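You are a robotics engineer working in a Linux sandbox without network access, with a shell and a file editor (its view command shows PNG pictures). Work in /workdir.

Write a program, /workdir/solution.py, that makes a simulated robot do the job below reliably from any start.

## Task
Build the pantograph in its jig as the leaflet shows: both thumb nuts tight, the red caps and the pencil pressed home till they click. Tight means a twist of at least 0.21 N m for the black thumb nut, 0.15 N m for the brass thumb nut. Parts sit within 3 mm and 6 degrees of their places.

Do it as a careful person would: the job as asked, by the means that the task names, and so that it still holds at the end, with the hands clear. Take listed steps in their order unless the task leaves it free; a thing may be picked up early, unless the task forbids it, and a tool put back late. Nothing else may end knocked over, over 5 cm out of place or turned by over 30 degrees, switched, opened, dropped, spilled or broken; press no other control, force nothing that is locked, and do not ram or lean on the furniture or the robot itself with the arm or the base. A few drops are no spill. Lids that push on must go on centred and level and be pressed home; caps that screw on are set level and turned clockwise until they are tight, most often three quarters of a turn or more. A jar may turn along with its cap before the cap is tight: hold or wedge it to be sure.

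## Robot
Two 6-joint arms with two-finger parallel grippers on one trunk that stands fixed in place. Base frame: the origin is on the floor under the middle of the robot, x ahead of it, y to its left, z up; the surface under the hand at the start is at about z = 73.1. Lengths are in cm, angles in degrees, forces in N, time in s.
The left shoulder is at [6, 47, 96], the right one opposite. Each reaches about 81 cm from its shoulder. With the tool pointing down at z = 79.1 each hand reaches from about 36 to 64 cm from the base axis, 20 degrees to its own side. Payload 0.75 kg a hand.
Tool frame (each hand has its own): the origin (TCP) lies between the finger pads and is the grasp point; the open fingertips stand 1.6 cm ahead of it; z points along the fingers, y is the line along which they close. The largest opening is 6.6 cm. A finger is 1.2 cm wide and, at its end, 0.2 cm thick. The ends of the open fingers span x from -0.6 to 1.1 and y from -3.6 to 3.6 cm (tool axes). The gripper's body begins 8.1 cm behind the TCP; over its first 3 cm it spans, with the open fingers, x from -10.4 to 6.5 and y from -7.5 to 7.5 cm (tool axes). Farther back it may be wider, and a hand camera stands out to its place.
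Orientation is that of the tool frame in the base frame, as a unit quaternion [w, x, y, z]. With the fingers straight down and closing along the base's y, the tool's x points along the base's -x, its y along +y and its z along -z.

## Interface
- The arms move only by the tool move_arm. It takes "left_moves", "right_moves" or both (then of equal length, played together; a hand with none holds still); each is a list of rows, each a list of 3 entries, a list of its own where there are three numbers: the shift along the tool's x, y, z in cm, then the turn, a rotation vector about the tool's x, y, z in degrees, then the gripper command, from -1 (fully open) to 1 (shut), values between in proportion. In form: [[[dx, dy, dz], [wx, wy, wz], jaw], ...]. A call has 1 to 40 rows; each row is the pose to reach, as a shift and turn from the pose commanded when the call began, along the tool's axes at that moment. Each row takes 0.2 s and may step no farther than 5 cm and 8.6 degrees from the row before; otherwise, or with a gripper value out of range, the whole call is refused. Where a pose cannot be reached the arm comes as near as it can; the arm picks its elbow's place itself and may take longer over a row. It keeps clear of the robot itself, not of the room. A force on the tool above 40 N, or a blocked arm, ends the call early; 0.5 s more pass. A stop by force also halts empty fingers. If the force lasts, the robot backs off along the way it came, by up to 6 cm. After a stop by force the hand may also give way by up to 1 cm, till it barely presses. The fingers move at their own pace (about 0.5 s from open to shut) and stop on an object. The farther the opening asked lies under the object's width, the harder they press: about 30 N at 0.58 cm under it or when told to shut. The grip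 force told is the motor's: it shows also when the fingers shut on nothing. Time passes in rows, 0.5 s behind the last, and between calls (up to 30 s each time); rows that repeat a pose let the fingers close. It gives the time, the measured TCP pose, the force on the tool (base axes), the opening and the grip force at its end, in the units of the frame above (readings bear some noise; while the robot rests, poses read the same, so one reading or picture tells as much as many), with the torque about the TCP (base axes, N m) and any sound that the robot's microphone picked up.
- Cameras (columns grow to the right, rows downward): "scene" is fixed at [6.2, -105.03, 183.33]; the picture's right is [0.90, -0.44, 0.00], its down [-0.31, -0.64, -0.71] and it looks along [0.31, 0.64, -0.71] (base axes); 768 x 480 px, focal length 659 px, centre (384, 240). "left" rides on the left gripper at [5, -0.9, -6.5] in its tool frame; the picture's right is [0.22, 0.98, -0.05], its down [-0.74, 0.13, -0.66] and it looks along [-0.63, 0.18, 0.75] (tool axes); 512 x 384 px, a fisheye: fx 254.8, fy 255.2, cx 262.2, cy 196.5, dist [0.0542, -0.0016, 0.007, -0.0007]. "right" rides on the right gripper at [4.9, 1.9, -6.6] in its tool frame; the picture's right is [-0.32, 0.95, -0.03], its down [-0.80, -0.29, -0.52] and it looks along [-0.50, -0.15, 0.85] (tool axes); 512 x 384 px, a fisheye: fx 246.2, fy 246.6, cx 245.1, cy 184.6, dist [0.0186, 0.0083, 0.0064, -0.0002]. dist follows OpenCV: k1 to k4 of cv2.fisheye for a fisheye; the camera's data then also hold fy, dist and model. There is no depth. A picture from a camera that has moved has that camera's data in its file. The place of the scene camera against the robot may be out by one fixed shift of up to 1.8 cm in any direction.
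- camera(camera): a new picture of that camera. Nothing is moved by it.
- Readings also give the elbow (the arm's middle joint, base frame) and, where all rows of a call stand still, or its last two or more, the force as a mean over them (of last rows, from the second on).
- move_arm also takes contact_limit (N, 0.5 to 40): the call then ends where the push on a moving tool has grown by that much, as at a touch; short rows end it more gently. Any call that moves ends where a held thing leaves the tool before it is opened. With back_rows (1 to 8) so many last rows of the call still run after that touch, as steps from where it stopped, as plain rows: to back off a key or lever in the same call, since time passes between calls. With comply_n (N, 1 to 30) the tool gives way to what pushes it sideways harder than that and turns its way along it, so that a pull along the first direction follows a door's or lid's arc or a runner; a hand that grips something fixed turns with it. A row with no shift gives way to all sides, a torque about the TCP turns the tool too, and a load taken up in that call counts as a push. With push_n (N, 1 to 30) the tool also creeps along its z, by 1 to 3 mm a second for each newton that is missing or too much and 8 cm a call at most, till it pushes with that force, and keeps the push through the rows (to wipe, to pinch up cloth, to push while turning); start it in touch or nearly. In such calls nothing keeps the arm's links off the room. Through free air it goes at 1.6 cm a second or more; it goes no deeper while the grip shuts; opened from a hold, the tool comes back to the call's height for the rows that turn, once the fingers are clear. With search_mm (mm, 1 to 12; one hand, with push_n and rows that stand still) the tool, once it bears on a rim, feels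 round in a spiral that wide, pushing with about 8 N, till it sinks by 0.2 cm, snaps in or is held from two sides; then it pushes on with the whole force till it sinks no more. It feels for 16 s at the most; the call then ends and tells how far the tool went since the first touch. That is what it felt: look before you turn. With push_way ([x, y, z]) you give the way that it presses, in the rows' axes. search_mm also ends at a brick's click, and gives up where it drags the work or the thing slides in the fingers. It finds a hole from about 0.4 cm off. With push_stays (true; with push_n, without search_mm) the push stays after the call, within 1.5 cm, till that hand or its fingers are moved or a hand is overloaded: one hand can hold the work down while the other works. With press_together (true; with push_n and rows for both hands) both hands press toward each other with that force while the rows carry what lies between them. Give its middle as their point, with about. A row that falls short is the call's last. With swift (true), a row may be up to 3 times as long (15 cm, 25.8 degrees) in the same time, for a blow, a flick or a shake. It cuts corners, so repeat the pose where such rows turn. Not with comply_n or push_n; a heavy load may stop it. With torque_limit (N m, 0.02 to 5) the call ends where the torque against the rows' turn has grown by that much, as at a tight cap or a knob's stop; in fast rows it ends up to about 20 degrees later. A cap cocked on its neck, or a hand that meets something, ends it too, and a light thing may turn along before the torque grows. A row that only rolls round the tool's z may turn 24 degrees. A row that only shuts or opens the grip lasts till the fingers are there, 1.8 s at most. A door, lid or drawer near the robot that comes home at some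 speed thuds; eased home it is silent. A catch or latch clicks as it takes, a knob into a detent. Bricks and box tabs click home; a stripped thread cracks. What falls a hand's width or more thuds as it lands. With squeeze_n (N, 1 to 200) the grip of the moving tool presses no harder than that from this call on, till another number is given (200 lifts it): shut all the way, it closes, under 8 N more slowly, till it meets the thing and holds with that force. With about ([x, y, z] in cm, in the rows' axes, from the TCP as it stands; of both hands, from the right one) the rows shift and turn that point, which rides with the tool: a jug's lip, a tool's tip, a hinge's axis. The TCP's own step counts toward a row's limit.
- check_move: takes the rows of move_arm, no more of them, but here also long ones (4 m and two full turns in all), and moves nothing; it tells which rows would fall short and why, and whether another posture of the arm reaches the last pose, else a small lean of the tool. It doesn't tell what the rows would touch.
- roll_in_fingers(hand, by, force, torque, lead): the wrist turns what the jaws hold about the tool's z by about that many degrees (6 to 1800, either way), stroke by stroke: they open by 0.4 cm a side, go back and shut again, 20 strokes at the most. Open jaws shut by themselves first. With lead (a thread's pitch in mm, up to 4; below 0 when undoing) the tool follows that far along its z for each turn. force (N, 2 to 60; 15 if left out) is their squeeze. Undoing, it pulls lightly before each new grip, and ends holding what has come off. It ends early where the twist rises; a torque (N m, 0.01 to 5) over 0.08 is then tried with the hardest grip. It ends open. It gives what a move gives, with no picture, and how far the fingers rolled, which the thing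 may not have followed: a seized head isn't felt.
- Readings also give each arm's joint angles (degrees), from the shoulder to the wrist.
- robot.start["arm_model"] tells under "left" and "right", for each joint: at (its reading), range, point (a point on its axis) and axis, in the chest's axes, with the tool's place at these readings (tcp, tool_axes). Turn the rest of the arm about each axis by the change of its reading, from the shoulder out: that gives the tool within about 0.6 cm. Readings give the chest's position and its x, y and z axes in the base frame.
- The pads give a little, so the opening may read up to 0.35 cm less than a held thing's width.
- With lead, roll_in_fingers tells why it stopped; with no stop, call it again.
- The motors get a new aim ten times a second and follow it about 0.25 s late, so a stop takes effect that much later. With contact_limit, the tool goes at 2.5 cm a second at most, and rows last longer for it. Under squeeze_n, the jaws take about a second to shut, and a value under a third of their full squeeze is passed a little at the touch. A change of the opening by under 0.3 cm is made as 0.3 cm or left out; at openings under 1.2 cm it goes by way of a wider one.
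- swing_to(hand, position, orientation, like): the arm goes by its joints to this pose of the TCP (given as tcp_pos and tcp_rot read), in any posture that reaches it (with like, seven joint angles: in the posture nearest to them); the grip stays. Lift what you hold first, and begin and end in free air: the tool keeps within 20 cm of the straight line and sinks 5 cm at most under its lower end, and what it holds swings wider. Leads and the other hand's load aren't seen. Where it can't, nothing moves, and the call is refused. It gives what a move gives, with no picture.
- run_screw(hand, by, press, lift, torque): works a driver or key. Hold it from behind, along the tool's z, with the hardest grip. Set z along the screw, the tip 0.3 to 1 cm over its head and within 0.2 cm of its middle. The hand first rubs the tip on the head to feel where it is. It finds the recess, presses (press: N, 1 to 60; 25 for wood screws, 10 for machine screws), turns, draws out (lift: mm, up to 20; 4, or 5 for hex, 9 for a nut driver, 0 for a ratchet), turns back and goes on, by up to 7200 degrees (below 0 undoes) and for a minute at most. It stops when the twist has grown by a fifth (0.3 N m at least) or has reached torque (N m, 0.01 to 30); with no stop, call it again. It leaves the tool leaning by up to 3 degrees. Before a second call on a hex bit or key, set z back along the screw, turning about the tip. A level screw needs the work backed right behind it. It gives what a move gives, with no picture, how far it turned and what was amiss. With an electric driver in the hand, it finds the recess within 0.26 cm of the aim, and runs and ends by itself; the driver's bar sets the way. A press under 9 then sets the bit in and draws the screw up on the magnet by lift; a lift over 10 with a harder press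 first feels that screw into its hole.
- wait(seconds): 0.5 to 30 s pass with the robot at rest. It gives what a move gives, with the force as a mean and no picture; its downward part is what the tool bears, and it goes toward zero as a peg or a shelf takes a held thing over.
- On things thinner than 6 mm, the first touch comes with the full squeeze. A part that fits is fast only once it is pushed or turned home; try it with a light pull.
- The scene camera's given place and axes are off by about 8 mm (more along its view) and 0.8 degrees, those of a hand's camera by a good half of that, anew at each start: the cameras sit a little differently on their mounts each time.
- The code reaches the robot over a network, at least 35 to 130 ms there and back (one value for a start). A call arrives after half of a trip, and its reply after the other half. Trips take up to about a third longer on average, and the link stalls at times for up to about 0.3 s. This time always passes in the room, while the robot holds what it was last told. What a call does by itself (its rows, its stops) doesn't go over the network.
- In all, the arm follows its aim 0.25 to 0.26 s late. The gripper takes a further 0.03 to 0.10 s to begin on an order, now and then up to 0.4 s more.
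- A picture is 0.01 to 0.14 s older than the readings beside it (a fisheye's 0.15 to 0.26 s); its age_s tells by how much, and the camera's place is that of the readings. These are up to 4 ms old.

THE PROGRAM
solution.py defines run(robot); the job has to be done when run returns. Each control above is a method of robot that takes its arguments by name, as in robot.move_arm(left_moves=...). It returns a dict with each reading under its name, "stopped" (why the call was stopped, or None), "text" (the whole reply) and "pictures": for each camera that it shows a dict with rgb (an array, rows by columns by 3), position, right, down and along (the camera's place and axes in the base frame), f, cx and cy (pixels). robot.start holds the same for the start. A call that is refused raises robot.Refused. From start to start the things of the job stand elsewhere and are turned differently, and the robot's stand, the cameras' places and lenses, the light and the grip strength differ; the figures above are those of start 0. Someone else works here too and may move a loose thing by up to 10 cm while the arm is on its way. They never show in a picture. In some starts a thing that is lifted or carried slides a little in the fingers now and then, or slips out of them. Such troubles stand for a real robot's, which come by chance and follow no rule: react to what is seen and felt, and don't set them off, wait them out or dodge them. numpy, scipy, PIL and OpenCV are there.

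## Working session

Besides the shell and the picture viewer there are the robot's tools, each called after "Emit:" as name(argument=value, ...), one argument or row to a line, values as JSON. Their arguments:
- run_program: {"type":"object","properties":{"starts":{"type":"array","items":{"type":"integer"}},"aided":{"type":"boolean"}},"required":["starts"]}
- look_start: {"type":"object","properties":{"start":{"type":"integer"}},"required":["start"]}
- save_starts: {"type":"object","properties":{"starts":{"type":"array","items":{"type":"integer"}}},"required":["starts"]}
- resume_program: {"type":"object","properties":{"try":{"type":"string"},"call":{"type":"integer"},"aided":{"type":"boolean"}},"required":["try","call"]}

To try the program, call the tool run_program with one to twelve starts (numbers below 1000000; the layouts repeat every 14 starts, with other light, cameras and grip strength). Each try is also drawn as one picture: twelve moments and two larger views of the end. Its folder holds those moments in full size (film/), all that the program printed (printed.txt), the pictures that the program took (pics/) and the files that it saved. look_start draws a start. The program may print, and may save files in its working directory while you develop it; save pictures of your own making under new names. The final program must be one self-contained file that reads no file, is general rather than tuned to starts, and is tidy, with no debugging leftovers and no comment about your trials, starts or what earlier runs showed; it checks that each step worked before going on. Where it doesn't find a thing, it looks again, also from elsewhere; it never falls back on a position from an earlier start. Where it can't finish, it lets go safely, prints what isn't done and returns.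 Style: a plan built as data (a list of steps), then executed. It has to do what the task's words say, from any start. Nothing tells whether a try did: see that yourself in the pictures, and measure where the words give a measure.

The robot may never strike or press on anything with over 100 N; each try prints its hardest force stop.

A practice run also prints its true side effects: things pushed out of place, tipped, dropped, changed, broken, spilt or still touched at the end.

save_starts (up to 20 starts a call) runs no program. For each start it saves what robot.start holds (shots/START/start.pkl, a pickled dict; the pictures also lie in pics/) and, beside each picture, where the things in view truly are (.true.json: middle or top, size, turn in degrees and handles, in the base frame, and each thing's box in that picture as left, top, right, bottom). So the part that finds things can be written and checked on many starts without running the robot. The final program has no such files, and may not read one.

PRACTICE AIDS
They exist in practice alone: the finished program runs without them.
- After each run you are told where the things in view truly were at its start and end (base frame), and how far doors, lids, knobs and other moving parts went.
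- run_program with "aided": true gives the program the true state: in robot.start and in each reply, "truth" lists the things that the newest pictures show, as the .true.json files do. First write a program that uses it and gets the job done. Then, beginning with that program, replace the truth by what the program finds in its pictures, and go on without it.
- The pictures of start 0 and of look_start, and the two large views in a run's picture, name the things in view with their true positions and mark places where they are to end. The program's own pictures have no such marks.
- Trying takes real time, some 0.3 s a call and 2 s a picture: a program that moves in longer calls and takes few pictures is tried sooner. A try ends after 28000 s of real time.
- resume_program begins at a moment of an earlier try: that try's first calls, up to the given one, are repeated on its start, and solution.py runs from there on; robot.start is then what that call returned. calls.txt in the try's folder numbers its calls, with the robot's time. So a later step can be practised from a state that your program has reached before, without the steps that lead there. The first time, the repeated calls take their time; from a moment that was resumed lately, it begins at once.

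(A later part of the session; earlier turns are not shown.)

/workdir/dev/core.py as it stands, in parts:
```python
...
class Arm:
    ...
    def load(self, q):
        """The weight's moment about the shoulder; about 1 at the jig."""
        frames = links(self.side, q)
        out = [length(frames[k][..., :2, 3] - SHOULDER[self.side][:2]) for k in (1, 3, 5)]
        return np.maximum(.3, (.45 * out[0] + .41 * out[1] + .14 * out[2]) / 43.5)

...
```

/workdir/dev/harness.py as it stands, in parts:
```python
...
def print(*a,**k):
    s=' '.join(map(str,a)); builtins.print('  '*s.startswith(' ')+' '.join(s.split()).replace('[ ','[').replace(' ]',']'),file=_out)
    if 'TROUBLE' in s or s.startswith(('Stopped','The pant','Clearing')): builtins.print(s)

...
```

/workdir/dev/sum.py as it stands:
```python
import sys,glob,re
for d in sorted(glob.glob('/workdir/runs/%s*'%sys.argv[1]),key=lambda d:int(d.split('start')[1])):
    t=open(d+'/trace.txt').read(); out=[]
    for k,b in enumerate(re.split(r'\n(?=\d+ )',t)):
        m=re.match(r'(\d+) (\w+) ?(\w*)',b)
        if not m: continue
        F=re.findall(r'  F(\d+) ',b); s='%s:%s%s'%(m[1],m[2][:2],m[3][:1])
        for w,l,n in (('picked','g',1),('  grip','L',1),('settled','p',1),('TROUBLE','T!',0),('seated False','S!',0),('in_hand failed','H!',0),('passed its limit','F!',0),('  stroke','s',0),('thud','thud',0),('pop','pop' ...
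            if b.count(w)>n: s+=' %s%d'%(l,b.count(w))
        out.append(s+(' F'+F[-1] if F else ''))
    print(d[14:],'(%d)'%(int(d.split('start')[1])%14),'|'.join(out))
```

Emit:
run_program(
  starts=[2,5,16,19,30,33],
  aided=true,
)

```text
start 2: the program ran to its end; ended at 3061 s after 1489 calls; force stops 0; side effects: none; picture: runs/056_start2/film.png
truly, at the start (base frame, cm): anchor block middle [72.4, -33.1, 74.6], turned -126.0 degrees; tracer pin middle [64.0, -43.3, 74.8], turned 71.0 degrees; pivot pin middle [58.9, -31.7, 74.9], turned 148.0 degrees; pivot pin middle [56.5, -32.9, 74.9], turned 11.0 degrees; pivot pin middle [54.4, -37.7, 74.9], turned -144.0 degrees; anchor bar middle [37.9, 40.2, 74.3], turned 179.0 degrees; pencil bar middle [39.0, 33.6, 75.0], turned -171.0 degrees; short bar middle [34.3, 28.6, 74.3], turned 15.0 degrees; short bar middle [36.4, 24.0, 74.3], turned -161.0 degrees; black thumb nut middle [69.0, -41.1, 73.9], turned -176.0 degrees; brass thumb nut middle [66.1, -38.1, 73.9], turned -10.0 degrees; pivot cap middle [62.3, -32.7, 73.8], turned -97.0 degrees; pivot cap middle [58.9, -35.9, 73.8], turned -167.0 degrees; pivot cap middle [57.3, -41.3, 73.8], turned -101.0 degrees; green pencil middle [70.0, -45.6, 77.7], turned 159.0 degrees; parts board middle [64.3, -37.1, 75.0], turned -111.0 degrees
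truly, at the end (base frame, cm): anchor block middle [46.4, 17.2, 74.9], turned -87.0 degrees; tracer pin middle [47.2, 0.1, 75.1], turned 92.0 degrees; anchor bar middle [56.9, 9.1, 75.1], turned -37.0 degrees; pencil bar middle [57.7, -7.8, 76.4], turned -138.0 degrees; short bar middle [52.0, 4.7, 75.7], turned -137.0 degrees; short bar middle [52.5, -3.8, 75.1], turned -37.0 degrees; black thumb nut middle [69.4, -41.4, 73.9], turned -175.0 degrees; brass thumb nut middle [47.2, 0.1, 76.7], turned -25.0 degrees; pivot cap middle [57.8, -7.8, 76.7], turned -24.0 degrees; pivot cap middle [67.5, 1.1, 76.7], turned -150.0 degrees; pivot cap middle [56.9, 9.2, 76.7], turned 107.0 degrees; green pencil middle [31.9, -1.2, 73.2], turned 151.0 degrees; parts board middle [40.9, 33.7, 73.3], turned -72.0 degrees
   TROUBLE ['anchor'] the anchor block slipped from the fingers
   TROUBLE ['anchor', 'apex'] the anchor bar cannot reach its place as it is held
   TROUBLE ['apex', 'pencil'] the fingers missed the red cap
   TROUBLE ['apex', 'pencil'] the red cap has not kept its place on the pencil bar
   TROUBLE ['apex', 'pencil'] the red cap has not kept its place on the pencil bar
   TROUBLE ['apex'] the pencil does not go in
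   TROUBLE ['left'] the red cap is not where it was
   TROUBLE ['tracer'] the fingers missed the brass thumb nut
   TROUBLE ['tracer'] the fingers missed the brass thumb nut
   TROUBLE ['tracer'] the fingers missed the brass thumb nut
   TROUBLE ['tracer'] the fingers missed the brass thumb nut
   TROUBLE ['tracer'] the fingers missed the brass thumb nut
   TROUBLE ['tracer'] the fingers missed the brass thumb nut
Stopped: the fingers missed the brass thumb nut

start 5: the program ran to its end; ended at 663 s after 200 calls; force stops 0; side effects: none; picture: runs/056_start5/film.png
truly, at the start (base frame, cm): anchor block middle [63.4, -32.1, 74.6], turned 23.0 degrees; tracer pin middle [57.6, -41.7, 74.9], turned 0.0 degrees; pivot pin middle [46.9, -28.0, 74.9], turned -27.0 degrees; pivot pin middle [48.9, -34.7, 74.9], turned 133.0 degrees; pivot pin middle [48.4, -40.5, 74.9], turned -147.0 degrees; anchor bar middle [46.7, 41.0, 74.2], turned 21.0 degrees; pencil bar middle [46.4, 36.6, 74.9], turned -160.0 degrees; short bar middle [42.2, 28.9, 74.2], turned -160.0 degrees; short bar middle [43.3, 23.6, 74.2], turned -149.0 degrees; black thumb nut middle [63.5, -38.7, 73.9], turned -85.0 degrees; brass thumb nut middle [56.6, -38.3, 73.9], turned 110.0 degrees; pivot cap middle [51.4, -27.9, 73.8], turned 17.0 degrees; pivot cap middle [52.8, -33.6, 73.8], turned -42.0 degrees; pivot cap middle [52.9, -42.0, 73.8], turned 163.0 degrees; green pencil middle [64.2, -42.1, 77.8], turned 177.0 degrees; parts board middle [56.0, -35.6, 75.0], turned -93.0 degrees
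truly, at the end (base frame, cm): anchor block middle [54.2, -28.6, 74.6], turned -43.0 degrees; tracer pin middle [57.6, -41.7, 74.9], turned 0.0 degrees; pivot pin middle [46.9, -28.0, 74.9], turned -27.0 degrees; pivot pin middle [48.9, -34.7, 74.9], turned 133.0 degrees; pivot pin middle [48.4, -40.5, 74.9], turned -147.0 degrees; anchor bar middle [46.7, 41.0, 74.2], turned 21.0 degrees; pencil bar middle [46.4, 36.6, 74.9], turned -160.0 degrees; short bar middle [42.2, 28.9, 74.2], turned -160.0 degrees; short bar middle [43.3, 23.6, 74.2], turned -149.0 degrees; black thumb nut middle [63.5, -38.7, 73.9], turned -85.0 degrees; brass thumb nut middle [56.6, -38.3, 73.9], turned 110.0 degrees; pivot cap middle [50.3, -28.2, 73.8], turned 21.0 degrees; pivot cap middle [52.8, -33.6, 73.8], turned -42.0 degrees; pivot cap middle [52.8, -42.0, 73.8], turned 163.0 degrees; green pencil middle [64.2, -42.1, 77.8], turned 177.0 degrees; parts board middle [49.1, 33.5, 73.2], turned -76.0 degrees
   TROUBLE ['anchor'] the anchor block slipped from the fingers
   TROUBLE ['anchor'] the anchor block is nowhere to be seen
   TROUBLE ['anchor'] the anchor block is nowhere to be seen
   TROUBLE ['anchor'] the anchor block is nowhere to be seen
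   TROUBLE ['anchor'] the anchor block is nowhere to be seen
   TROUBLE ['anchor'] the right arm was stopped on its way
Stopped: the right arm was stopped on its way

start 16: the program ran to its end; ended at 1340 s after 607 calls; force stops 0; side effects: none; picture: runs/056_start16/film.png
truly, at the start (base frame, cm): anchor block middle [72.4, -33.2, 74.6], turned -126.0 degrees; tracer pin middle [64.0, -43.3, 74.8], turned 71.0 degrees; pivot pin middle [58.9, -31.7, 74.9], turned 148.0 degrees; pivot pin middle [56.5, -32.9, 74.9], turned 11.0 degrees; pivot pin middle [54.3, -37.8, 74.9], turned -144.0 degrees; anchor bar middle [37.9, 40.2, 74.3], turned 179.0 degrees; pencil bar middle [39.0, 33.6, 75.0], turned -171.0 degrees; short bar middle [34.3, 28.6, 74.3], turned 15.0 degrees; short bar middle [36.5, 24.0, 74.3], turned -161.0 degrees; black thumb nut middle [69.0, -41.1, 73.9], turned -176.0 degrees; brass thumb nut middle [66.0, -38.1, 73.9], turned -10.0 degrees; pivot cap middle [62.3, -32.7, 73.8], turned -97.0 degrees; pivot cap middle [58.9, -36.0, 73.8], turned -167.0 degrees; pivot cap middle [57.2, -41.3, 73.8], turned -101.0 degrees; green pencil middle [70.0, -45.6, 77.7], turned 159.0 degrees; large compass middle [44.5, -100.1, 74.5], turned -64.0 degrees
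truly, at the end (base frame, cm): anchor block middle [46.4, 17.1, 74.9], turned -87.0 degrees; tracer pin middle [47.2, 0.2, 75.1], turned 93.0 degrees; pivot pin middle [56.9, 9.1, 75.1], turned 84.0 degrees; pivot pin middle [57.7, -8.0, 75.2], turned -118.0 degrees; anchor bar middle [57.0, 9.1, 75.1], turned -37.0 degrees; pencil bar middle [58.0, -7.8, 77.8], turned -137.0 degrees; short bar middle [52.1, 4.6, 75.7], turned -137.0 degrees; short bar middle [52.5, -3.9, 75.1], turned -38.0 degrees; black thumb nut middle [69.0, -41.0, 73.9], turned -177.0 degrees; brass thumb nut middle [66.0, -38.1, 73.9], turned -10.0 degrees; pivot cap middle [67.5, 1.1, 76.8], turned -99.0 degrees; pivot cap middle [58.9, -35.9, 73.8], turned -167.0 degrees; pivot cap middle [57.2, -41.3, 73.8], turned -101.0 degrees; green pencil middle [70.7, -42.4, 73.8], turned -46.0 degrees; parts board middle [41.0, 33.7, 73.3], turned -72.0 degrees
   TROUBLE ['anchor', 'apex'] the anchor bar cannot reach its place as it is held
   TROUBLE ['apex'] the red cap does not sit as it should
   TROUBLE ['apex'] no grasp takes the pencil to its place
   TROUBLE ['apex'] no grasp takes the pencil to its place
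   TROUBLE ['apex'] no grasp takes the pencil to its place
   TROUBLE ['apex'] no grasp takes the pencil to its place
   TROUBLE ['apex'] no grasp takes the pencil to its place
Stopped: no grasp takes the pencil to its place

start 19: the program ran to its end; ended at 904 s after 396 calls; force stops 0; side effects: none; picture: runs/056_start19/film.png
truly, at the start (base frame, cm): anchor block middle [63.4, -32.1, 74.6], turned 23.0 degrees; tracer pin middle [57.6, -41.7, 74.9], turned 0.0 degrees; pivot pin middle [46.9, -28.0, 74.9], turned -27.0 degrees; pivot pin middle [48.9, -34.7, 74.9], turned 133.0 degrees; pivot pin middle [48.4, -40.5, 74.9], turned -147.0 degrees; anchor bar middle [46.7, 41.0, 74.2], turned 21.0 degrees; pencil bar middle [46.4, 36.6, 74.9], turned -160.0 degrees; short bar middle [42.2, 28.9, 74.2], turned -160.0 degrees; short bar middle [43.3, 23.6, 74.2], turned -149.0 degrees; black thumb nut middle [63.5, -38.7, 73.9], turned -85.0 degrees; brass thumb nut middle [56.6, -38.3, 73.9], turned 110.0 degrees; pivot cap middle [51.4, -27.9, 73.8], turned 17.0 degrees; pivot cap middle [52.8, -33.6, 73.8], turned -42.0 degrees; pivot cap middle [52.9, -42.0, 73.8], turned 163.0 degrees; green pencil middle [64.2, -42.1, 77.8], turned 177.0 degrees; parts board middle [56.0, -35.6, 75.0], turned -93.0 degrees
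truly, at the end (base frame, cm): anchor block middle [45.3, 16.4, 74.9], turned 92.0 degrees; tracer pin middle [46.0, -1.2, 75.2], turned 3.0 degrees; pivot pin middle [67.0, -0.2, 75.2], turned 93.0 degrees; pivot pin middle [56.1, 8.0, 75.2], turned -108.0 degrees; pivot pin middle [57.0, -9.4, 75.2], turned -117.0 degrees; anchor bar middle [56.2, 8.0, 75.1], turned -37.0 degrees; pencil bar middle [57.1, -9.4, 76.4], turned -137.0 degrees; short bar middle [51.1, 3.4, 75.7], turned 43.0 degrees; short bar middle [51.6, -5.4, 75.1], turned 143.0 degrees; black thumb nut middle [63.5, -38.8, 73.9], turned -85.0 degrees; brass thumb nut middle [56.6, -38.3, 73.9], turned 110.0 degrees; pivot cap middle [71.2, 0.3, 73.3], turned 89.0 degrees; pivot cap middle [52.8, -33.6, 73.8], turned -42.0 degrees; pivot cap middle [52.8, -42.0, 73.8], turned 163.0 degrees; green pencil middle [64.2, -42.2, 77.8], turned 177.0 degrees; parts board middle [49.1, 33.5, 73.2], turned -76.0 degrees
   TROUBLE ['apex'] no grasp takes the red cap to its place
   TROUBLE ['apex'] no grasp takes the red cap to its place
   TROUBLE ['apex'] no grasp takes the red cap to its place
   TROUBLE ['apex'] no grasp takes the red cap to its place
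   TROUBLE ['apex'] no grasp takes the red cap to its place
   TROUBLE ['apex'] no grasp takes the red cap to its place
Stopped: no grasp takes the red cap to its place

start 30: the program ran to its end; ended at 1521 s after 664 calls; force stops 0; side effects: none; picture: runs/056_start30/film.png
truly, at the start (base frame, cm): anchor block middle [72.4, -33.1, 74.6], turned -126.0 degrees; tracer pin middle [64.0, -43.3, 74.8], turned 71.0 degrees; pivot pin middle [58.9, -31.7, 74.9], turned 148.0 degrees; pivot pin middle [56.5, -32.9, 74.9], turned 11.0 degrees; pivot pin middle [54.4, -37.7, 74.9], turned -144.0 degrees; anchor bar middle [37.9, 40.2, 74.3], turned 179.0 degrees; pencil bar middle [39.0, 33.6, 75.0], turned -171.0 degrees; short bar middle [34.3, 28.6, 74.3], turned 15.0 degrees; short bar middle [36.4, 24.0, 74.3], turned -161.0 degrees; black thumb nut middle [69.0, -41.1, 73.9], turned -176.0 degrees; brass thumb nut middle [66.1, -38.1, 73.9], turned -10.0 degrees; pivot cap middle [62.3, -32.7, 73.8], turned -97.0 degrees; pivot cap middle [58.9, -35.9, 73.8], turned -167.0 degrees; pivot cap middle [57.3, -41.3, 73.8], turned -101.0 degrees; green pencil middle [70.0, -45.6, 77.7], turned 159.0 degrees; parts board middle [64.3, -37.1, 75.0], turned -111.0 degrees
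truly, at the end (base frame, cm): anchor block middle [46.4, 17.2, 74.9], turned -87.0 degrees; tracer pin middle [47.2, 0.2, 75.1], turned 93.0 degrees; pivot pin middle [67.5, 1.2, 75.1], turned -148.0 degrees; pivot pin middle [56.9, 9.2, 75.1], turned 79.0 degrees; pivot pin middle [57.8, -7.9, 75.1], turned -117.0 degrees; anchor bar middle [56.9, 9.3, 75.1], turned -37.0 degrees; pencil bar middle [57.8, -7.8, 76.4], turned -137.0 degrees; short bar middle [52.5, -3.8, 75.1], turned 143.0 degrees; short bar middle [52.1, 4.7, 75.7], turned 43.0 degrees; black thumb nut middle [68.9, -41.0, 73.9], turned -177.0 degrees; brass thumb nut middle [66.0, -38.0, 73.9], turned -10.0 degrees; pivot cap middle [61.7, -0.9, 74.1], turned 21.0 degrees; pivot cap middle [58.8, -35.9, 73.8], turned -167.0 degrees; pivot cap middle [57.2, -41.2, 73.8], turned -101.0 degrees; green pencil middle [69.9, -45.6, 77.7], turned 159.0 degrees; parts board middle [40.9, 33.7, 73.3], turned -72.0 degrees
   TROUBLE ['apex'] the short bar slipped from the fingers
   TROUBLE ['anchor', 'apex'] the anchor bar cannot reach its place as it is held
   TROUBLE ['tracer', 'right'] the left arm finds no clear way
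   TROUBLE ['apex', 'pencil'] the red cap has not kept its place on the pencil bar
   TROUBLE ['apex', 'pencil'] the red cap has not kept its place on the pencil bar
   TROUBLE ['apex'] no grasp takes the red cap to its place
   TROUBLE ['apex'] no grasp takes the red cap to its place
   TROUBLE ['apex'] no grasp takes the red cap to its place
   TROUBLE ['apex'] no grasp takes the red cap to its place
   TROUBLE ['apex'] no grasp takes the red cap to its place
   TROUBLE ['apex'] no grasp takes the red cap to its place
Stopped: no grasp takes the red cap to its place

start 33: the program ran to its end; ended at 2782 s after 1356 calls; force stops 0; side effects: none; picture: runs/056_start33/film.png
truly, at the start (base frame, cm): anchor block middle [63.3, -32.1, 74.6], turned 23.0 degrees; tracer pin middle [57.6, -41.7, 74.9], turned 0.0 degrees; pivot pin middle [46.9, -28.0, 74.9], turned -27.0 degrees; pivot pin middle [48.9, -34.7, 74.9], turned 133.0 degrees; pivot pin middle [48.4, -40.5, 74.9], turned -147.0 degrees; anchor bar middle [46.7, 41.0, 74.2], turned 21.0 degrees; pencil bar middle [46.4, 36.6, 74.9], turned -160.0 degrees; short bar middle [42.2, 28.9, 74.2], turned -160.0 degrees; short bar middle [43.3, 23.6, 74.2], turned -149.0 degrees; black thumb nut middle [63.5, -38.7, 73.9], turned -85.0 degrees; brass thumb nut middle [56.6, -38.3, 73.9], turned 110.0 degrees; pivot cap middle [51.4, -27.9, 73.8], turned 17.0 degrees; pivot cap middle [52.8, -33.6, 73.8], turned -42.0 degrees; pivot cap middle [52.8, -42.0, 73.8], turned 163.0 degrees; green pencil middle [64.2, -42.1, 77.8], turned 177.0 degrees; parts board middle [56.0, -35.6, 75.0], turned -93.0 degrees
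truly, at the end (base frame, cm): anchor block middle [46.3, 16.3, 75.5], turned 91.0 degrees; tracer pin middle [46.3, -1.1, 75.7], turned 0.0 degrees; pivot pin middle [56.9, 7.7, 76.0], turned -119.0 degrees; anchor bar middle [56.9, 7.6, 75.9], turned -40.0 degrees; pencil bar middle [56.7, -9.6, 76.9], turned -142.0 degrees; short bar middle [51.5, 3.4, 76.4], turned 40.0 degrees; short bar middle [51.6, -5.3, 75.6], turned 141.0 degrees; black thumb nut middle [46.3, 16.3, 76.8], turned -70.0 degrees; brass thumb nut middle [46.3, -1.1, 77.3], turned 172.0 degrees; pivot cap middle [67.4, -1.2, 77.8], turned 4.0 degrees; pivot cap middle [56.8, 7.7, 77.6], turned 69.0 degrees; pivot cap middle [56.8, -9.6, 77.2], turned -172.0 degrees; green pencil middle [50.4, -19.9, 74.6], turned 123.0 degrees; parts board middle [49.1, 33.4, 73.2], turned -76.0 degrees; parts board middle [56.1, -35.5, 75.0], turned -93.0 degrees
   TROUBLE ['apex', 'pencil'] the red cap has not kept its place on the pencil bar
   TROUBLE ['apex', 'pencil'] the red cap has not kept its place on the pencil bar
   TROUBLE ['pencil'] the pencil does not sit as it should
   TROUBLE ['pencil'] the pencil is nowhere to be seen
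   TROUBLE ['pencil'] the pencil is nowhere to be seen
   TROUBLE ['pencil'] the pencil is nowhere to be seen
   TROUBLE ['pencil'] the pencil does not sit as it should
   TROUBLE ['pencil'] the pencil does not sit as it should
Stopped: the pencil does not sit as it should
```

```bash
cd /workdir; python3 dev/sum.py 056 | cut -c1-300
```

```text
056_start2 (2) 76:anb g3 T!1 slip1|128:trp|155:pip g2|223:pip g2|262:pip|287:anb g3 L2 T!1|358:shb|381:shb g2 p4|447:peb g7 p3 T!3|665:rec L6 p20 T!1 F26|920:rec g2 L2 p5 T!1 F18|998:rec F14|1038:brt T!6 s38 slip5
056_start5 (5) 76:anb T!6 slip2
056_start16 (2) 77:anb g2|110:trp|130:pip g2|195:pip g2|226:pip|248:anb g3 L2 p5 T!1|349:shb|374:shb g2|412:peb g3|480:rec L3 T!6 S!1 H!3 F29
056_start19 (5) 78:anb g2|108:trp|128:pip g2|187:pip|210:pip L2|232:anb|251:shb|276:shb g2|307:peb g3 S!1|386:rec T!6
056_start30 (2) 76:anb g2|111:trp|130:pip g3 T!1 slip1|232:pip g2|270:pip|296:anb g3 L2 T!1|368:shb g2 T!1|414:shb g2|463:peb g7 T!2 S!1|654:rec T!6
056_start33 (5) 78:anb g2|115:trp L4 p2|150:pip g2|211:pip|230:pip|248:anb|271:shb|299:shb g2|334:peb g7 T!2|499:rec L4 p3 S!1 F22|578:rec L2 p8 F10|647:rec F10|678:brt p2 s30|981:blt L2 s7|1108:pe g4 L6 p6 T!6 S!8
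```

```bash
cd /workdir
for s in 19 30 33; do echo == $s; awk '/pencil bar \[.apex/{p=1} /red cap \[.apex/{p=0} p' runs/056_start$s/trace.txt | grep -v "^  picked" | cut -c1-140; done
```

```text
== 19
307 pencil bar ['apex', 'pencil']
  perched [-0.03 0. 0.04]
  rides True 0.67 [-0.06 0.13 -0.06]
  grip [0.01 0.01 -0.05 -0.14 0.08 0.02] m 0.71 [35.5 61.4 37.8 1.6 68.4 -7.6] 0
CK 352
  # 0 4 [-0.2 -0.05 0.22] [([66.9, -0.3, 75.2], 1), ([67.0, -0.4, 78.0], 1)]
  # 1 1 [-0.28 0.06 0.23] [([66.9, -0.3, 75.2], 3), ([66.9, -0.4, 78.0], 2)]
  # 2 1 [-0.18 -0.02 0.39] [([66.9, -0.3, 75.2], 1), ([67.1, -0.4, 78.1], 1)]
  # 3 1 [-0.16 -0.02 0.4] [([66.9, -0.3, 75.2], 0), ([67.1, -0.4, 78.1], 1)]
  # 4 1 [-0.16 -0.02 0.4] [([66.9, -0.3, 75.2], 0), ([67.1, -0.4, 78.1], 1)]
  # 5 1 [0.09 0.06 1.21] [([66.9, -0.3, 75.2], 0), ([67.2, -0.2, 78.9], 1)]
  settled [0.09 0.01 0.89] [-0.1 1.2 0.2] [-11. 1. -1.]
  # 6 11 [0.08 -0.01 0.63] [([66.9, -0.3, 75.2], 0), ([67.2, -0.2, 78.3], 1)]
  pecked [0.07 0. 0.23] [0. 0.9 -0.] [11. -0. 0.]
  # 7 8 [-0.04 0.01 -0.18] [([67.0, -0.3, 75.2], 0), ([67.1, -0.3, 77.9], 1)]
  pecked [-0.05 0.03 -0.63] [0.1 0.6 -0.1] [12. -1. -2.]
  # 8 5 [0.13 -0. -0.38] [([67.0, -0.2, 75.2], 0), ([67.2, -0.2, 77.7], 2)]
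  lower [0.14 0.01 0.43] [-0. -0.2 -0.1] [7. -0. -1.]
  # 9 4 [0.17 -0.02 -0.41] [([67.1, -0.2, 75.2], 1), ([67.3, -0.1, 77.7], 4)]
  lower [0.18 -0. 0.35] [0. -0.4 -0.1] [9. -0. -0.]
  # 10 4 [0.14 0.03 -0.51] [([67.0, -0.2, 75.2], 0), ([67.7, -0.1, 77.5], 23)]
  lower [0.14 0.04 0.26] [0.1 -0.4 -0.] [12. 0. 0.]
  # 11 3 [0.09 -0.03 -0.72] [([67.0, -0.2, 75.2], 0), ([71.2, 0.3, 73.3], 90)]
  lower [0.09 -0.03 0.05] [-0.1 -0.4 0.] [14. 0. -0.]
  seated True 0.81 266 [0.08 -0.01 0.06 0.03 0.21 0.25]
  seated False 0.29 73 [0. 0. 0.1 0. 0. 0.]
== 30
463 pencil bar ['apex', 'pencil']
  perched [0.02 -0.02 0.13]
  rides True 0.69 [0.45 0.13 0.01]
  TROUBLE ['apex', 'pencil'] the red cap has not kept its place on the pencil bar
  perched [-0.04 0.01 0.05]
  rides False 0.25 [-0.04 -0.01 0.31]
  TROUBLE ['apex', 'pencil'] the red cap has not kept its place on the pencil bar
  perched [-0.01 -0.03 0.06]
  rides True 0.76 [0.06 -0.01 -0.04]
  grip [0.02 0.02 -0. -0.06 0.05 -0.08] m 0.77 [35.9 57.3 46.5 2.6 64.1 -7.] 0
CK 624
  # 0 5 [0.16 0.28 1.09] [([67.5, 1.1, 75.1], 0), ([67.4, 1.6, 78.7], 178)]
  # 1 2 [0.05 0.28 0.86] [([67.5, 1.1, 75.1], 0), ([67.3, 1.5, 78.5], 178)]
  # 2 2 [-0.05 0.25 0.61] [([67.5, 1.1, 75.1], 0), ([67.2, 1.4, 78.2], 178)]
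  # 3 1 [-0.02 0.14 0.61] [([67.5, 1.1, 75.1], 0), ([67.3, 1.3, 78.2], 178)]
  # 4 1 [-0.03 0.15 0.52] [([67.5, 1.1, 75.1], 0), ([67.3, 1.3, 78.1], 178)]
  # 5 1 [-0.05 -0.01 0.47] [([67.5, 1.1, 75.1], 0), ([67.4, 1.2, 78.1], 178)]
  settled [-0.06 -0.03 0.37] [-0.3 2.1 0.1] [16. -0. -2.]
  # 6 6 [-0.1 0.06 -0.09] [([67.5, 1.1, 75.1], 0), ([67.3, 1.2, 77.6], 180)]
  pecked [-0.11 0.01 -0.3] [-0.2 1.6 0.2] [18. 1. -3.]
  # 7 3 [-0.05 0.07 -0.12] [([67.5, 1.1, 75.1], 0), ([67.3, 1.2, 77.6], 180)]
  pecked [-0.05 0.03 -0.38] [-0.2 1.4 0.2] [14. 0. -2.]
  # 8 5 [0.01 0.12 -0.42] [([67.4, 1.1, 75.1], 0), ([61.7, -0.9, 74.1], 180)]
  lower [0.01 0.07 0.57] [-0. 0.7 0.2] [11. 1. -3.]
  # 9 5 [0.08 0.13 -0.7] [([67.5, 1.2, 75.1], 0), ([61.7, -0.9, 74.1], 180)]
  lower [0.09 0.12 0.13] [0. -0. 0.] [15. 1. -2.]
  seated True 0.85 279 [0.05 0.13 0.04 -0.23 0.02 0.04]
  seated False 0.38 68 [0. 0. 0.1 0. 0. 0.]
== 33
334 pencil bar ['apex', 'pencil']
  perched [-0.02 -0. 0.02]
  rides True 0.70 [0.11 0.12 -0.1]
  TROUBLE ['apex', 'pencil'] the red cap has not kept its place on the pencil bar
  perched [-0. -0.03 0.09]
  rides True 0.68 [0.52 0.06 -0.03]
  TROUBLE ['apex', 'pencil'] the red cap has not kept its place on the pencil bar
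  perched [-0.01 0.01 0.08]
  rides True 0.68 [0.07 0.09 -0.07]
  grip [-0.01 -0.01 -0.02 0.51 0.45 0.06] m 0.72 [35.3 56.4 48.9 2.5 58.3 -8.] 0
CK 471
  # 0 4 [-0.15 -0.09 0.18] [([67.0, -0.2, 75.2], 1), ([66.9, -0.4, 78.3], 1)]
  # 1 1 [-0.08 -0.08 0.2] [([67.0, -0.2, 75.2], 0), ([66.9, -0.3, 78.3], 1)]
  # 2 1 [-0.13 0.13 0.19] [([67.0, -0.2, 75.2], 0), ([66.7, -0.2, 78.3], 2)]
  # 3 1 [-0.21 0.15 0.18] [([67.0, -0.2, 75.2], 0), ([66.7, -0.2, 78.3], 2)]
  # 4 1 [0.04 -0. 0.33] [([67.0, -0.2, 75.2], 0), ([67.0, -0.2, 78.5], 1)]
  # 5 1 [0.05 -0.03 0.32] [([67.0, -0.2, 75.2], 0), ([67.0, -0.2, 78.5], 1)]
  settled [0.03 0. 0.26] [0.2 2.3 -0.1] [11. 0. -2.]
  # 6 5 [-0.26 -0.1 -0.37] [([66.9, -0.3, 75.2], 3), ([66.8, -0.5, 77.8], 1)]
  pecked [-0.27 -0.12 -0.35] [-0.3 2.6 0.1] [1. 1. -1.]
  # 7 3 [-0.19 -0.12 -0.46] [([66.9, -0.3, 75.2], 2), ([66.9, -0.4, 77.7], 1)]
  pecked [-0.2 -0.12 -0.55] [-0.3 2.1 -0.] [11. -0. -1.]
  # 8 5 [-0.14 -0.06 -1.04] [([66.9, -0.3, 75.2], 0), ([66.9, -0.3, 77.1], 1)]
  lower [-0.15 -0.05 0.03] [-0.1 0.9 -0.] [12. 0. -1.]
  seated True 0.77 311 [-0.04 -0.09 0.03 -0.15 0.15 0.3]
  seated True 0.74 140 [0.05 0.02 0.17 5.7 -11.63 -1.52]
```

```bash
cd /workdir; python3 - <<'E'
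import cv2,numpy as np
ims=[cv2.imread(f'runs/056_start{s}/strip.png') for s in (19,30)]
im=np.vstack(ims); cv2.imwrite('tmp/a.png',cv2.resize(im,None,fx=.6,fy=.6,interpolation=cv2.INTER_AREA)); print(im.shape)
E
```

```text
(1080, 1620, 3)
```

View /workdir/tmp/a.png

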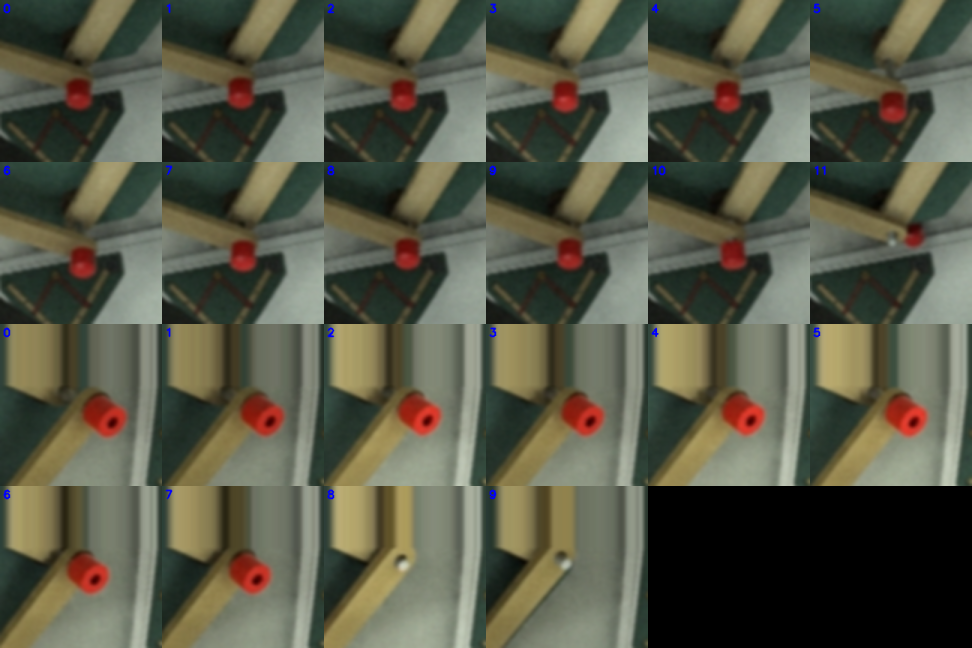

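```bash
cd /workdir
cut -c1-170 runs/056_start5/trace.txt | head -30; echo ==2; awk '/brass thumb nut \[/{p=1} p' runs/056_start2/trace.txt | cut -c1-130 | grep -v "^  twist" | awk 'NR<14 || NR>34'
```

```text
  spans [2.95 2.38]
76 anchor block ['anchor']
  picked right w 3.19/3.23 m 0.76 lean 25 [0.14 -0. 0.81] [0.19 -0. 0.87]
  [84] move_arm: stopped in row 4 (right hand): the held thing left the tool; the commanded pose is now the measured one []
  TROUBLE ['anchor'] the anchor block slipped from the fingers
  TROUBLE ['anchor'] the anchor block is nowhere to be seen
  TROUBLE ['anchor'] the anchor block is nowhere to be seen
  TROUBLE ['anchor'] the anchor block is nowhere to be seen
  TROUBLE ['anchor'] the anchor block is nowhere to be seen
  [197] move_arm: stopped in row 11 (right hand): the held thing left the tool; the commanded pose is now the measured one []
  TROUBLE ['anchor'] the right arm was stopped on its way
Stopped: the right arm was stopped on its way
Not done: anchor block at anchor, tracer pin at tracer, pivot pin at apex, pivot pin at left, pivot pin at right, anchor bar at anchor-apex, short bar at tracer-right, sh
cpu 162 calls 200
==2
1038 brass thumb nut ['tracer']
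  picked right w 2.34/2.40 m 0.83 lean 15 [0.05 0.01 0.59] [0.13 0.04 0.46]
  grip [0.02 0.03 0.04 -0.25 -0.11 0.2] m 0.74 [48.7 55.7 53.1 -0. 55.8 0.1] 0
  settled [-0.08 0.05 0.73] [-0.1 1.1 0.] [5. -0. -4.]
  pecked [-0.11 -0.05 0.13] [-0.1 0.4 0.] [9. 1. -2.]
  pecked [0.02 0.03 -0.26] [0.2 -0.5 0.1] [17. 1. -2.]
  seated True 0.72 151 [0.01 -0. -0.06 -1.36 -0.27 -1.7]
  [1071] move_arm: stopped in row 12 (right hand): the torque grew by the amount asked; the commanded pose is now the measured one
  stroke 11 [-0.27 -0.18 0.43] [56.6 53.2 40.] 3.4 [10. 12. 2.] -0.00
  stroke 12 [-0.17 -0.13 0.36] [57.8 51. 43.5] 3.3 [7. 11. 12.] -0.04
  stroke 11 [-0.15 -0.13 0.31] [57.5 51.8 40.9] 3.3 [5. 7. 9.] -0.03
  stroke 11 [-0.27 -0.16 0.2] [56.8 53.3 38.3] 3.4 [1. 4. 9.] 0.02
  stroke 9 [-0.25 -0.22 0.41] [56.2 54. 29.5] 2.6 [6. 8. 11.] -0.03
  stroke 10 [-0.2 -0.16 0.04] [56.7 53.8 35.4] 3.2 [3. 5. 10.] -0.00
  stroke 8 [-0.17 -0.19 -0.03] [56.1 55.2 29.1] 3.3 [8. 11. 11.] -0.00
  stroke 12 [-0.13 -0.12 0.09] [57.8 51.7 43.6] 3.7 [8. 12. 11.] 0.00
  stroke 10 [-0.27 -0.19 -0.26] [57.4 52.8 33.] 2.3 [8. 12. 10.] 0.00
  stroke 9 [-0.2 -0.14 -0.13] [56.9 53.8 35.2] 3.3 [8. 12. 11.] -0.00
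  stroke 8 [-0.1 -0.13 0.04] [56.1 55. 28.7] 3.4 [6. 8. 8.] 0.08
  [1300] move_arm: stopped in row 13 (right hand): the held thing left the tool; the commanded pose is now the measured one []
  stroke 12 [-1.95 -0.79 -1.87] [58.6 53.1 45.7] 0.4 [0. 2. -1.] 0.06
  TROUBLE ['tracer'] the fingers missed the brass thumb nut
  seated True 0.82 225 [0.02 0.01 -0.6 0.12 -0.85 -0.97]
  [1330] move_arm: stopped in row 5 (right hand): the torque grew by the amount asked; the commanded pose is now the measured one 
  stroke 12 [-0.89 -0.37 -0.6] [58.6 50.6 33.6] 0.3 [2. 7. 6.] -0.00
  [1354] move_arm: stopped in row 11 (right hand): the held thing left the tool; the commanded pose is now the measured one []
  stroke 12 [-2.08 -0.97 -2.41] [59.4 52.3 37.2] 2.5 [5. 9. -1.] 0.05
  TROUBLE ['tracer'] the fingers missed the brass thumb nut
  seated True 0.84 227 [0. -0.02 -0.59 0.2 -0.45 -0.32]
  [1384] move_arm: stopped in row 13 (right hand): the held thing left the tool; the commanded pose is now the measured one []
  stroke 12 [-2.01 -0.77 -1.93] [59.2 51.9 45.1] 1.0 [0. 3. -1.] 0.06
  TROUBLE ['tracer'] the fingers missed the brass thumb nut
  seated True 0.83 239 [0.01 -0.04 -0.59 0.1 -0.48 -0.41]
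  [1415] move_arm: stopped in row 13 (right hand): the held thing left the tool; the commanded pose is now the measured one []
  stroke 12 [-2.14 -0.87 -2.34] [59.3 52.5 45.7] 1.1 [1. 0. 0.] 0.07
  TROUBLE ['tracer'] the fingers missed the brass thumb nut
  seated True 0.82 232 [0. 0.01 -0.59 0.34 -0.56 -1.53]
  [1445] move_arm: stopped in row 13 (right hand): the held thing left the tool; the commanded pose is now the measured one []
  stroke 12 [-2.02 -0.85 -2.1] [59.4 52. 46.4] 1.0 [6. 8. 0.] 0.03
  TROUBLE ['tracer'] the fingers missed the brass thumb nut
  seated True 0.85 237 [0.02 -0.01 -0.6 0.14 -0.66 0.39]
  [1473] move_arm: stopped in row 10 (right hand): the torque grew by the amount asked; the commanded pose is now the measured one
  stroke 12 [-1.57 -1.29 -2.04] [59.1 52. 16.1] 3.9 [-4. -3. 10.] 0.14
  TROUBLE ['tracer'] the fingers missed the brass thumb nut
Stopped: the fingers missed the brass thumb nut
Not done: brass thumb nut at tracer, black thumb nut at anchor, pencil at pencil
cpu 82 calls 1489
```

```bash
cd /workdir; awk '/ pencil \[.pencil/{p=1} p' runs/056_start33/trace.txt | cut -c1-150 | head -50
```

```text
1108 pencil ['pencil']
  picked right w 1.16/1.28 m 0.67 lean 89 [-0.36 -0.01 4.71] [-0.34 -0.01 4.77]
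  picked right w 1.16/1.28 m 0.67 lean 65 [-0.39 0.03 4.58] [-0.31 -0.01 4.62]
  grip [-0.11 -0.02 0.15 0. -0.99 -0.19] m 0.51 [13.8 58.4 59.9 58.1 98.2 -118.6] 0
  settled [-0.13 -0.03 0.32] [2.1 5.4 0.1] [2. -1. 0.]
  pecked [-0.02 -0.05 0.11] [2. 4.5 0.1] [8. -5. 3.]
  pecked [-0.11 0.09 -0.2] [2.1 4.2 0.1] [4. -3. 6.]
  settled [-0.13 -0.04 0.14] [1.8 5.6 -0.2] [6. -2. -1.]
  pecked [-0.28 0.03 -0.18] [2.3 5.2 -0.4] [9. -5. 4.]
  pecked [-0.28 0.09 -0.27] [2.4 4.9 -0.3] [2. -3. 7.]
  lower [-0.41 0.24 1.01] [2. 4.6 -0.2] [3. -3. 6.]
  grip [0.06 0.06 -0.32 -0.23 3.51 0.96] m 0.52 [13.6 57.8 59.9 57.5 97.9 -118.3] 0
  settled [-0.03 0. 0.42] [0.7 2. 0.2] [5. -1. 0.]
  pecked [-0.09 -0.03 0.01] [0.6 1.5 -0.] [2. -1. 3.]
  pecked [-0.2 0.09 -0.28] [0.7 1. 0.1] [4. -5. 6.]
  lower [-0.28 0.27 1.14] [0.6 0.4 0.1] [1. -4. 6.]
  lower [-0.33 0.28 0.84] [0.5 0.2 -0.1] [2. -3. 8.]
  lower [-0.41 0.25 0.4] [-0.2 -0.5 0.3] [-3. 0. 6.]
  grip [-0.14 -0.05 0.12 0.07 -2. -0.24] m 0.54 [13.2 59.3 59.4 60.3 99. -119.8] 0
  settled [-0.05 0.03 0.24] [2.4 5.6 -0.1] [6. -2. -0.]
  pecked [0.04 -0.04 0.1] [2.1 4.9 0.1] [-3. 1. 2.]
  pecked [0.09 -0.03 -0.24] [1.9 4.2 -0.] [4. -2. 1.]
  lower [0.22 0.02 1.12] [1.4 2.9 0.1] [5. -2. 1.]
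  lower [0.05 0.06 0.46] [0.9 2.5 0.1] [6. -2. -1.]
  lower [0.13 0.01 0.16] [0.5 1.3 0.3] [5. -2. 0.]
  seated False 0.10 194 [0. 0. 0.1 0. 0. 0.]
  TROUBLE ['pencil'] the pencil does not sit as it should
  seated False 0.07 293 [0. 0. 0.1 0. 0. 0.]
  TROUBLE ['pencil'] the pencil is nowhere to be seen
  seated False 0.08 251 [0. 0. 0.1 0. 0. 0.]
  TROUBLE ['pencil'] the pencil is nowhere to be seen
  seated False 0.10 249 [0. 0. 0.1 0. 0. 0.]
  TROUBLE ['pencil'] the pencil is nowhere to be seen
  seated False 0.09 256 [0. 0. 0.1 0. 0. 0.]
  picked right w 1.16/1.28 m 0.51 lean 60 [-0.33 0.02 4.68] [-0.29 -0. 4.6]
  grip [-0.77 -0.01 0.55 -1.24 -16.14 -0.49] m 0.52 [14.4 55.2 62.4 54.8 95.2 -118.7] 0
  grip [-0.13 -0.03 -0.35 0.07 1.71 -0.39] m 0.63 [17.8 42.1 78.4 46.2 74.2 -108.4] 0
  settled [-0.05 0.02 0.32] [1.1 3.1 0.3] [4. -1. 1.]
  pecked [-0.22 -0.01 -0.26] [0.8 2.8 -0.2] [4. -1. 0.]
  pecked [-0.11 -0. -0.47] [0.5 1.8 0.1] [3. -2. 2.]
  lower [-0.16 0.02 0.56] [0. 0.5 -0.1] [5. -1. 1.]
  lower [-0.01 -0.01 -0.12] [-0.5 -1.5 -0.2] [3. -2. 1.]
  seated False 0.11 233 [0. 0. 0.1 0. 0. 0.]
  TROUBLE ['pencil'] the pencil does not sit as it should
  seated False 0.09 207 [0. 0. 0.1 0. 0. 0.]
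  picked right w 0.64/0.71 m 0.65 lean 65 [-0.76 -0.03 6.43] [-0.79 -0. 6.44]
  grip [-0.06 0. 0.05 0.04 0.98 -0.33] m 0.63 [13.9 55. 61.9 58.6 98.2 -118.5] 0
  settled [-0.15 0.06 0.32] [0.9 2.5 0.3] [7. -3. 0.]
  pecked [0. 0.02 -0.01] [0.7 1.6 0.2] [2. -1. 0.]
  pecked [-0.07 0.06 -0.5] [0.5 1.1 0.1] [5. -1. 0.]
```

```bash
cd /workdir; awk '/red cap \[.apex/{p=1} /red cap \[.left/{p=0} p' runs/056_start33/trace.txt | cut -c1-150 ; echo == 16; awk '/red cap \[.apex/{p=1} /red cap \[.left/{p=0} p' runs/056_start16/trace.txt | cut -c1-150 | head -40; cat > dev/truth.py <<'E'
import pickle,sys,glob,numpy as np
L=pickle.load(open(glob.glob('/workdir/runs/'+sys.argv[1])[0]+'/log.pkl','rb')); last={}
for i in range(int(sys.argv[2]),min(len(L),int(sys.argv[3]))):
    n,k,r=L[i]
    if n=='camera':
        for name in sys.argv[4:]:
            s=[(np.round(t['centre'],1).tolist(),t['tilt']) for t in r.get('truth') or [] if name in t['name']]
            if s and (name not in last or len(s)!=len(last[name]) or any(np.abs(np.subtract(a[0],b[0])).max()>.25 or abs(a[1]-b[1])>4 for a,b in zip(s,last[name]))): print(i,name,*s); last[name]=s
E
python3 dev/truth.py 056_start33 499 1400 "green pencil" "pencil bar"
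```

```text
499 red cap ['apex']
  picked right w 0.64/0.71 m 0.74 lean 60 [0.1 0.7 6.28] [0.14 0.74 6.37]
  landed [0.06 -0.02 0.04] [0.1 -3.4 -0.2] [16. -1. 1.]
  F5 0.0 [0.05 0.06 0.04] [8. -0. 7.]
  F10 -0.8 [-0.27 0.07 -0.37] [12. 0. 13.]
  F14 3.3 [-0.34 0.04 -0.46] [4. 0. 16.]
  F18 8.3 [-0.27 0.09 -0.46] [-13. 1. 20.]
  [522] move_arm: None ['heard: snap']
  F22 10.0 [-0.26 0.02 -0.49] [2. -0. 23.]
  prod [37.3 63.7 37.5 -0.4 23.6 0.7] [-0.03 -0.07 0.15 0.56 -0.98 -0.63] 0.58 0.64
  grip [-0.8 -0.15 0.66 0.98 -8.81 -1.29] m 0.62 [-13.2 61.4 45.2 58.8 86.3 -101.3] 0
  grip [-0.01 -0.01 0. 0.07 -0.26 -0.3] m 0.60 [-11.3 58.9 44.7 50.3 85.2 -97.1] 0
  settled [-0.06 -0.04 0.43] [0.4 1.5 0.2] [-9. 3. -1.]
  pecked [-0.04 -0.01 0.03] [0.4 1.2 0.] [5. -3. 0.]
  pecked [-0.03 -0.02 -0.51] [0.3 0.9 -0.2] [7. -2. 0.]
  lower [0.11 -0.06 1.01] [0.1 -0.1 0.] [11. -5. 1.]
  lower [0.06 -0.1 0.51] [-0.2 -0.3 -0.1] [10. -3. -1.]
  lower [0.18 -0.03 0.38] [-0.1 -0.8 -0.1] [7. -3. 3.]
  lower [0.21 -0.04 0.39] [-0.1 -0.9 -0.] [8. -4. 3.]
  lower [0.2 0.1 0.37] [0.3 -1.1 -0.1] [13. -5. 4.]
  grip [0.27 -0.02 -0.41 -0.11 3.77 -0.43] m 0.66 [-11. 59.7 43.9 49.9 85.3 -96.5] 0
  settled [-0.04 -0.02 0.28] [0.4 1.4 0.1] [-0. -1. -1.]
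  pecked [-0.18 0.06 -0.31] [0.6 1.4 -0.2] [12. -4. -1.]
  pecked [-0.11 0.03 -0.43] [0.4 1.1 -0.1] [8. -2. -0.]
  lower [0.08 0.01 1.2] [0.2 0.1 -0.1] [7. -3. 0.]
  lower [-0.05 -0.03 0.54] [0. -0. -0.3] [4. -1. -0.]
  lower [0.23 -0.05 0.42] [-0.2 -1.3 -0.] [7. -3. 1.]
  lower [0.24 0.03 0.41] [0. -1.4 -0.1] [12. -6. 3.]
  lower [0.29 0.15 0.4] [0.4 -1.6 -0.1] [14. -4. 3.]
  grip [0.16 -0.04 -0.3 -0.09 2.81 -0.72] m 0.59 [-11.9 60.7 43.8 53.6 86.2 -97.7] 0
  settled [-0.05 -0.06 0.21] [0.4 1.5 -0.1] [-7. 2. -1.]
  pecked [-0.08 -0.04 -0.13] [0.3 1.1 0.1] [9. -4. -2.]
  pecked [-0.09 -0.02 -0.66] [0.3 0.8 -0.2] [6. -3. 0.]
  lower [0.01 -0.02 0.56] [-0.2 -0.3 -0.1] [10. -4. -2.]
  lower [0.04 -0.05 -0.02] [-0.5 -1.5 0.2] [10. -3. -1.]
  seated False 0.06 164 [0. 0. 0.1 0. 0. 0.]
  seated True 0.60 38 [-0.01 -0.01 0.04 0.3 0.34 0.15]
== 16
480 red cap ['apex']
  picked right w 0.59/0.69 m 0.70 lean 60 [0.49 0.56 6.15] [0.4 0.62 6.2]
  landed [0.1 0.12 0.13] [0.1 -2.8 0.4] [21. 1. -1.]
  F5 0.0 [-0.04 0.03 0.09] [-8. -1. 8.]
  F10 0.5 [-0.11 0.2 -0.03] [-3. 0. 11.]
  F14 2.2 [-0.21 0.23 -0.1] [11. 1. 11.]
  F18 5.4 [-0.4 0.22 -0.18] [-11. -0. 12.]
  F22 10.0 [-0.34 0.24 -0.22] [7. 0. 12.]
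  F26 10.0 [-0.5 0.21 -0.36] [15. 0. 12.]
  F29 10.0 [-0.62 0.18 -0.36] [2. 1. 12.]
  F32 10.0 [-0.77 0.28 -0.41] [-9. 0. 15.]
  prod [38. 67.8 30.6 -1. 25.5 0.9] [0.01 0.02 0.05 -0.74 -0.55 0.58] 0.61 0.72
  prod [37.7 68.2 32.4 -0.1 18. 0.2] [-0.74 -0.08 0.57 -0.46 -8.2 -0.59] 0.61 0.53
  landed [0.03 -0.04 0.07] [-0. -7.7 -0.1] [20. 1. 1.]
  F5 0.0 [-0.02 -0.02 0.01] [-5. -0. 9.]
  F10 0.3 [-0.18 -0.03 -0.02] [17. 1. 11.]
  F14 2.9 [-0.28 -0.05 -0.04] [-9. 0. 12.]
  F18 7.2 [-0.3 0.01 -0.04] [6. 0. 10.]
  F22 10.0 [-0.37 0.02 -0.05] [13. 1. 13.]
  F26 10.0 [-0.45 0.03 -0.09] [11. -1. 13.]
  F29 10.0 [-0.63 -0.05 -0.13] [14. -0. 15.]
  F32 10.0 [-0.7 0.03 -0.13] [-0. -1. 14.]
  prod [37.7 66.6 30.3 0.1 28.6 0.2] [-0.02 0.03 -0.02 0.2 0.12 0.24] 0.59 0.59
  landed [0.06 0.03 0.09] [0.1 -10.1 0.] [21. 1. -1.]
  F5 0.0 [-0.04 0.17 0.1] [0. -1. 4.]
  F10 0.6 [-0.09 0.12 -0.06] [16. 1. 13.]
  F14 2.0 [-0.25 0.22 -0.12] [-8. -0. 14.]
  F18 5.7 [-0.28 0.25 -0.11] [13. 1. 14.]
  F22 10.0 [-0.35 0.23 -0.14] [-14. -1. 13.]
  F26 10.0 [-0.49 0.21 -0.21] [9. 0. 14.]
  F29 10.0 [-1.76 0.26 -3.27] [-12. -0. 6.]
  prod [37.9 69.3 29.3 0.4 31.6 0.4] [-0.25 -0.01 0.32 0.06 -3.76 -0.07] 0.58 0.62
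  grip [0. 0. 0. 0. 0. 0.] m 0.18 [0.7 42.6 72.1 0.3 27.9 -0.3] 0 in_hand failed
  grip [0. 0. 0. 0. 0. 0.] m 0.21 [0.7 42.6 71.8 0.4 27.5 -0.3] 0 in_hand failed
  grip [0. 0. 0. 0. 0. 0.] m 0.22 [0.7 42.7 71.4 0.3 27.9 -0.2] 0 in_hand failed
  settled [-0.14 -0.01 0.27] [-0.1 7.4 0.2] [11. -0. 0.]
  pecked [-0.15 -0. -0.18] [-0.1 6.6 0.2] [9. 0. -1.]
  pecked [-0.2 0.13 -0.68] [0.1 5.8 0.3] [12. -0. -2.]
  lower [-0.05 -0.01 0.5] [-0. 3.3 -0.] [10. 0. -1.]
  lower [-0.2 0.11 -0.29] [0.1 1.5 0.2] [10. 2. -1.]
499 green pencil ([64.1, -42.1, 77.8], 0)
499 pencil bar ([56.9, -9.6, 76.4], 0)
511 green pencil ([66.6, -0.4, 82.3], 1)
526 green pencil ([64.3, -42.4, 83.2], 5)
544 green pencil ([64.0, -42.7, 83.0], 14)
573 green pencil ([61.9, -48.2, 73.2], 90)
1126 green pencil ([32.6, 0.5, 75.0], 90)
1133 green pencil ([32.5, 0.2, 73.2], 90)
1142 green pencil ([47.4, -18.4, 83.1], 7)
1156 green pencil ([47.6, -18.6, 83.4], 7)
1156 pencil bar ([56.8, -9.5, 76.8], 2)
1167 pencil bar ([56.7, -9.6, 77.3], 1)
1178 green pencil ([52.2, -19.8, 74.4], 64)
1298 green pencil ([47.5, -18.7, 83.5], 18)
1302 green pencil ([47.3, -18.6, 83.2], 7)
1312 green pencil ([49.0, -23.0, 73.7], 93)
1312 pencil bar ([56.7, -9.6, 76.9], 2)
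1341 green pencil ([47.2, -18.5, 83.5], 5)
1351 green pencil ([50.4, -19.9, 74.6], 61)
```

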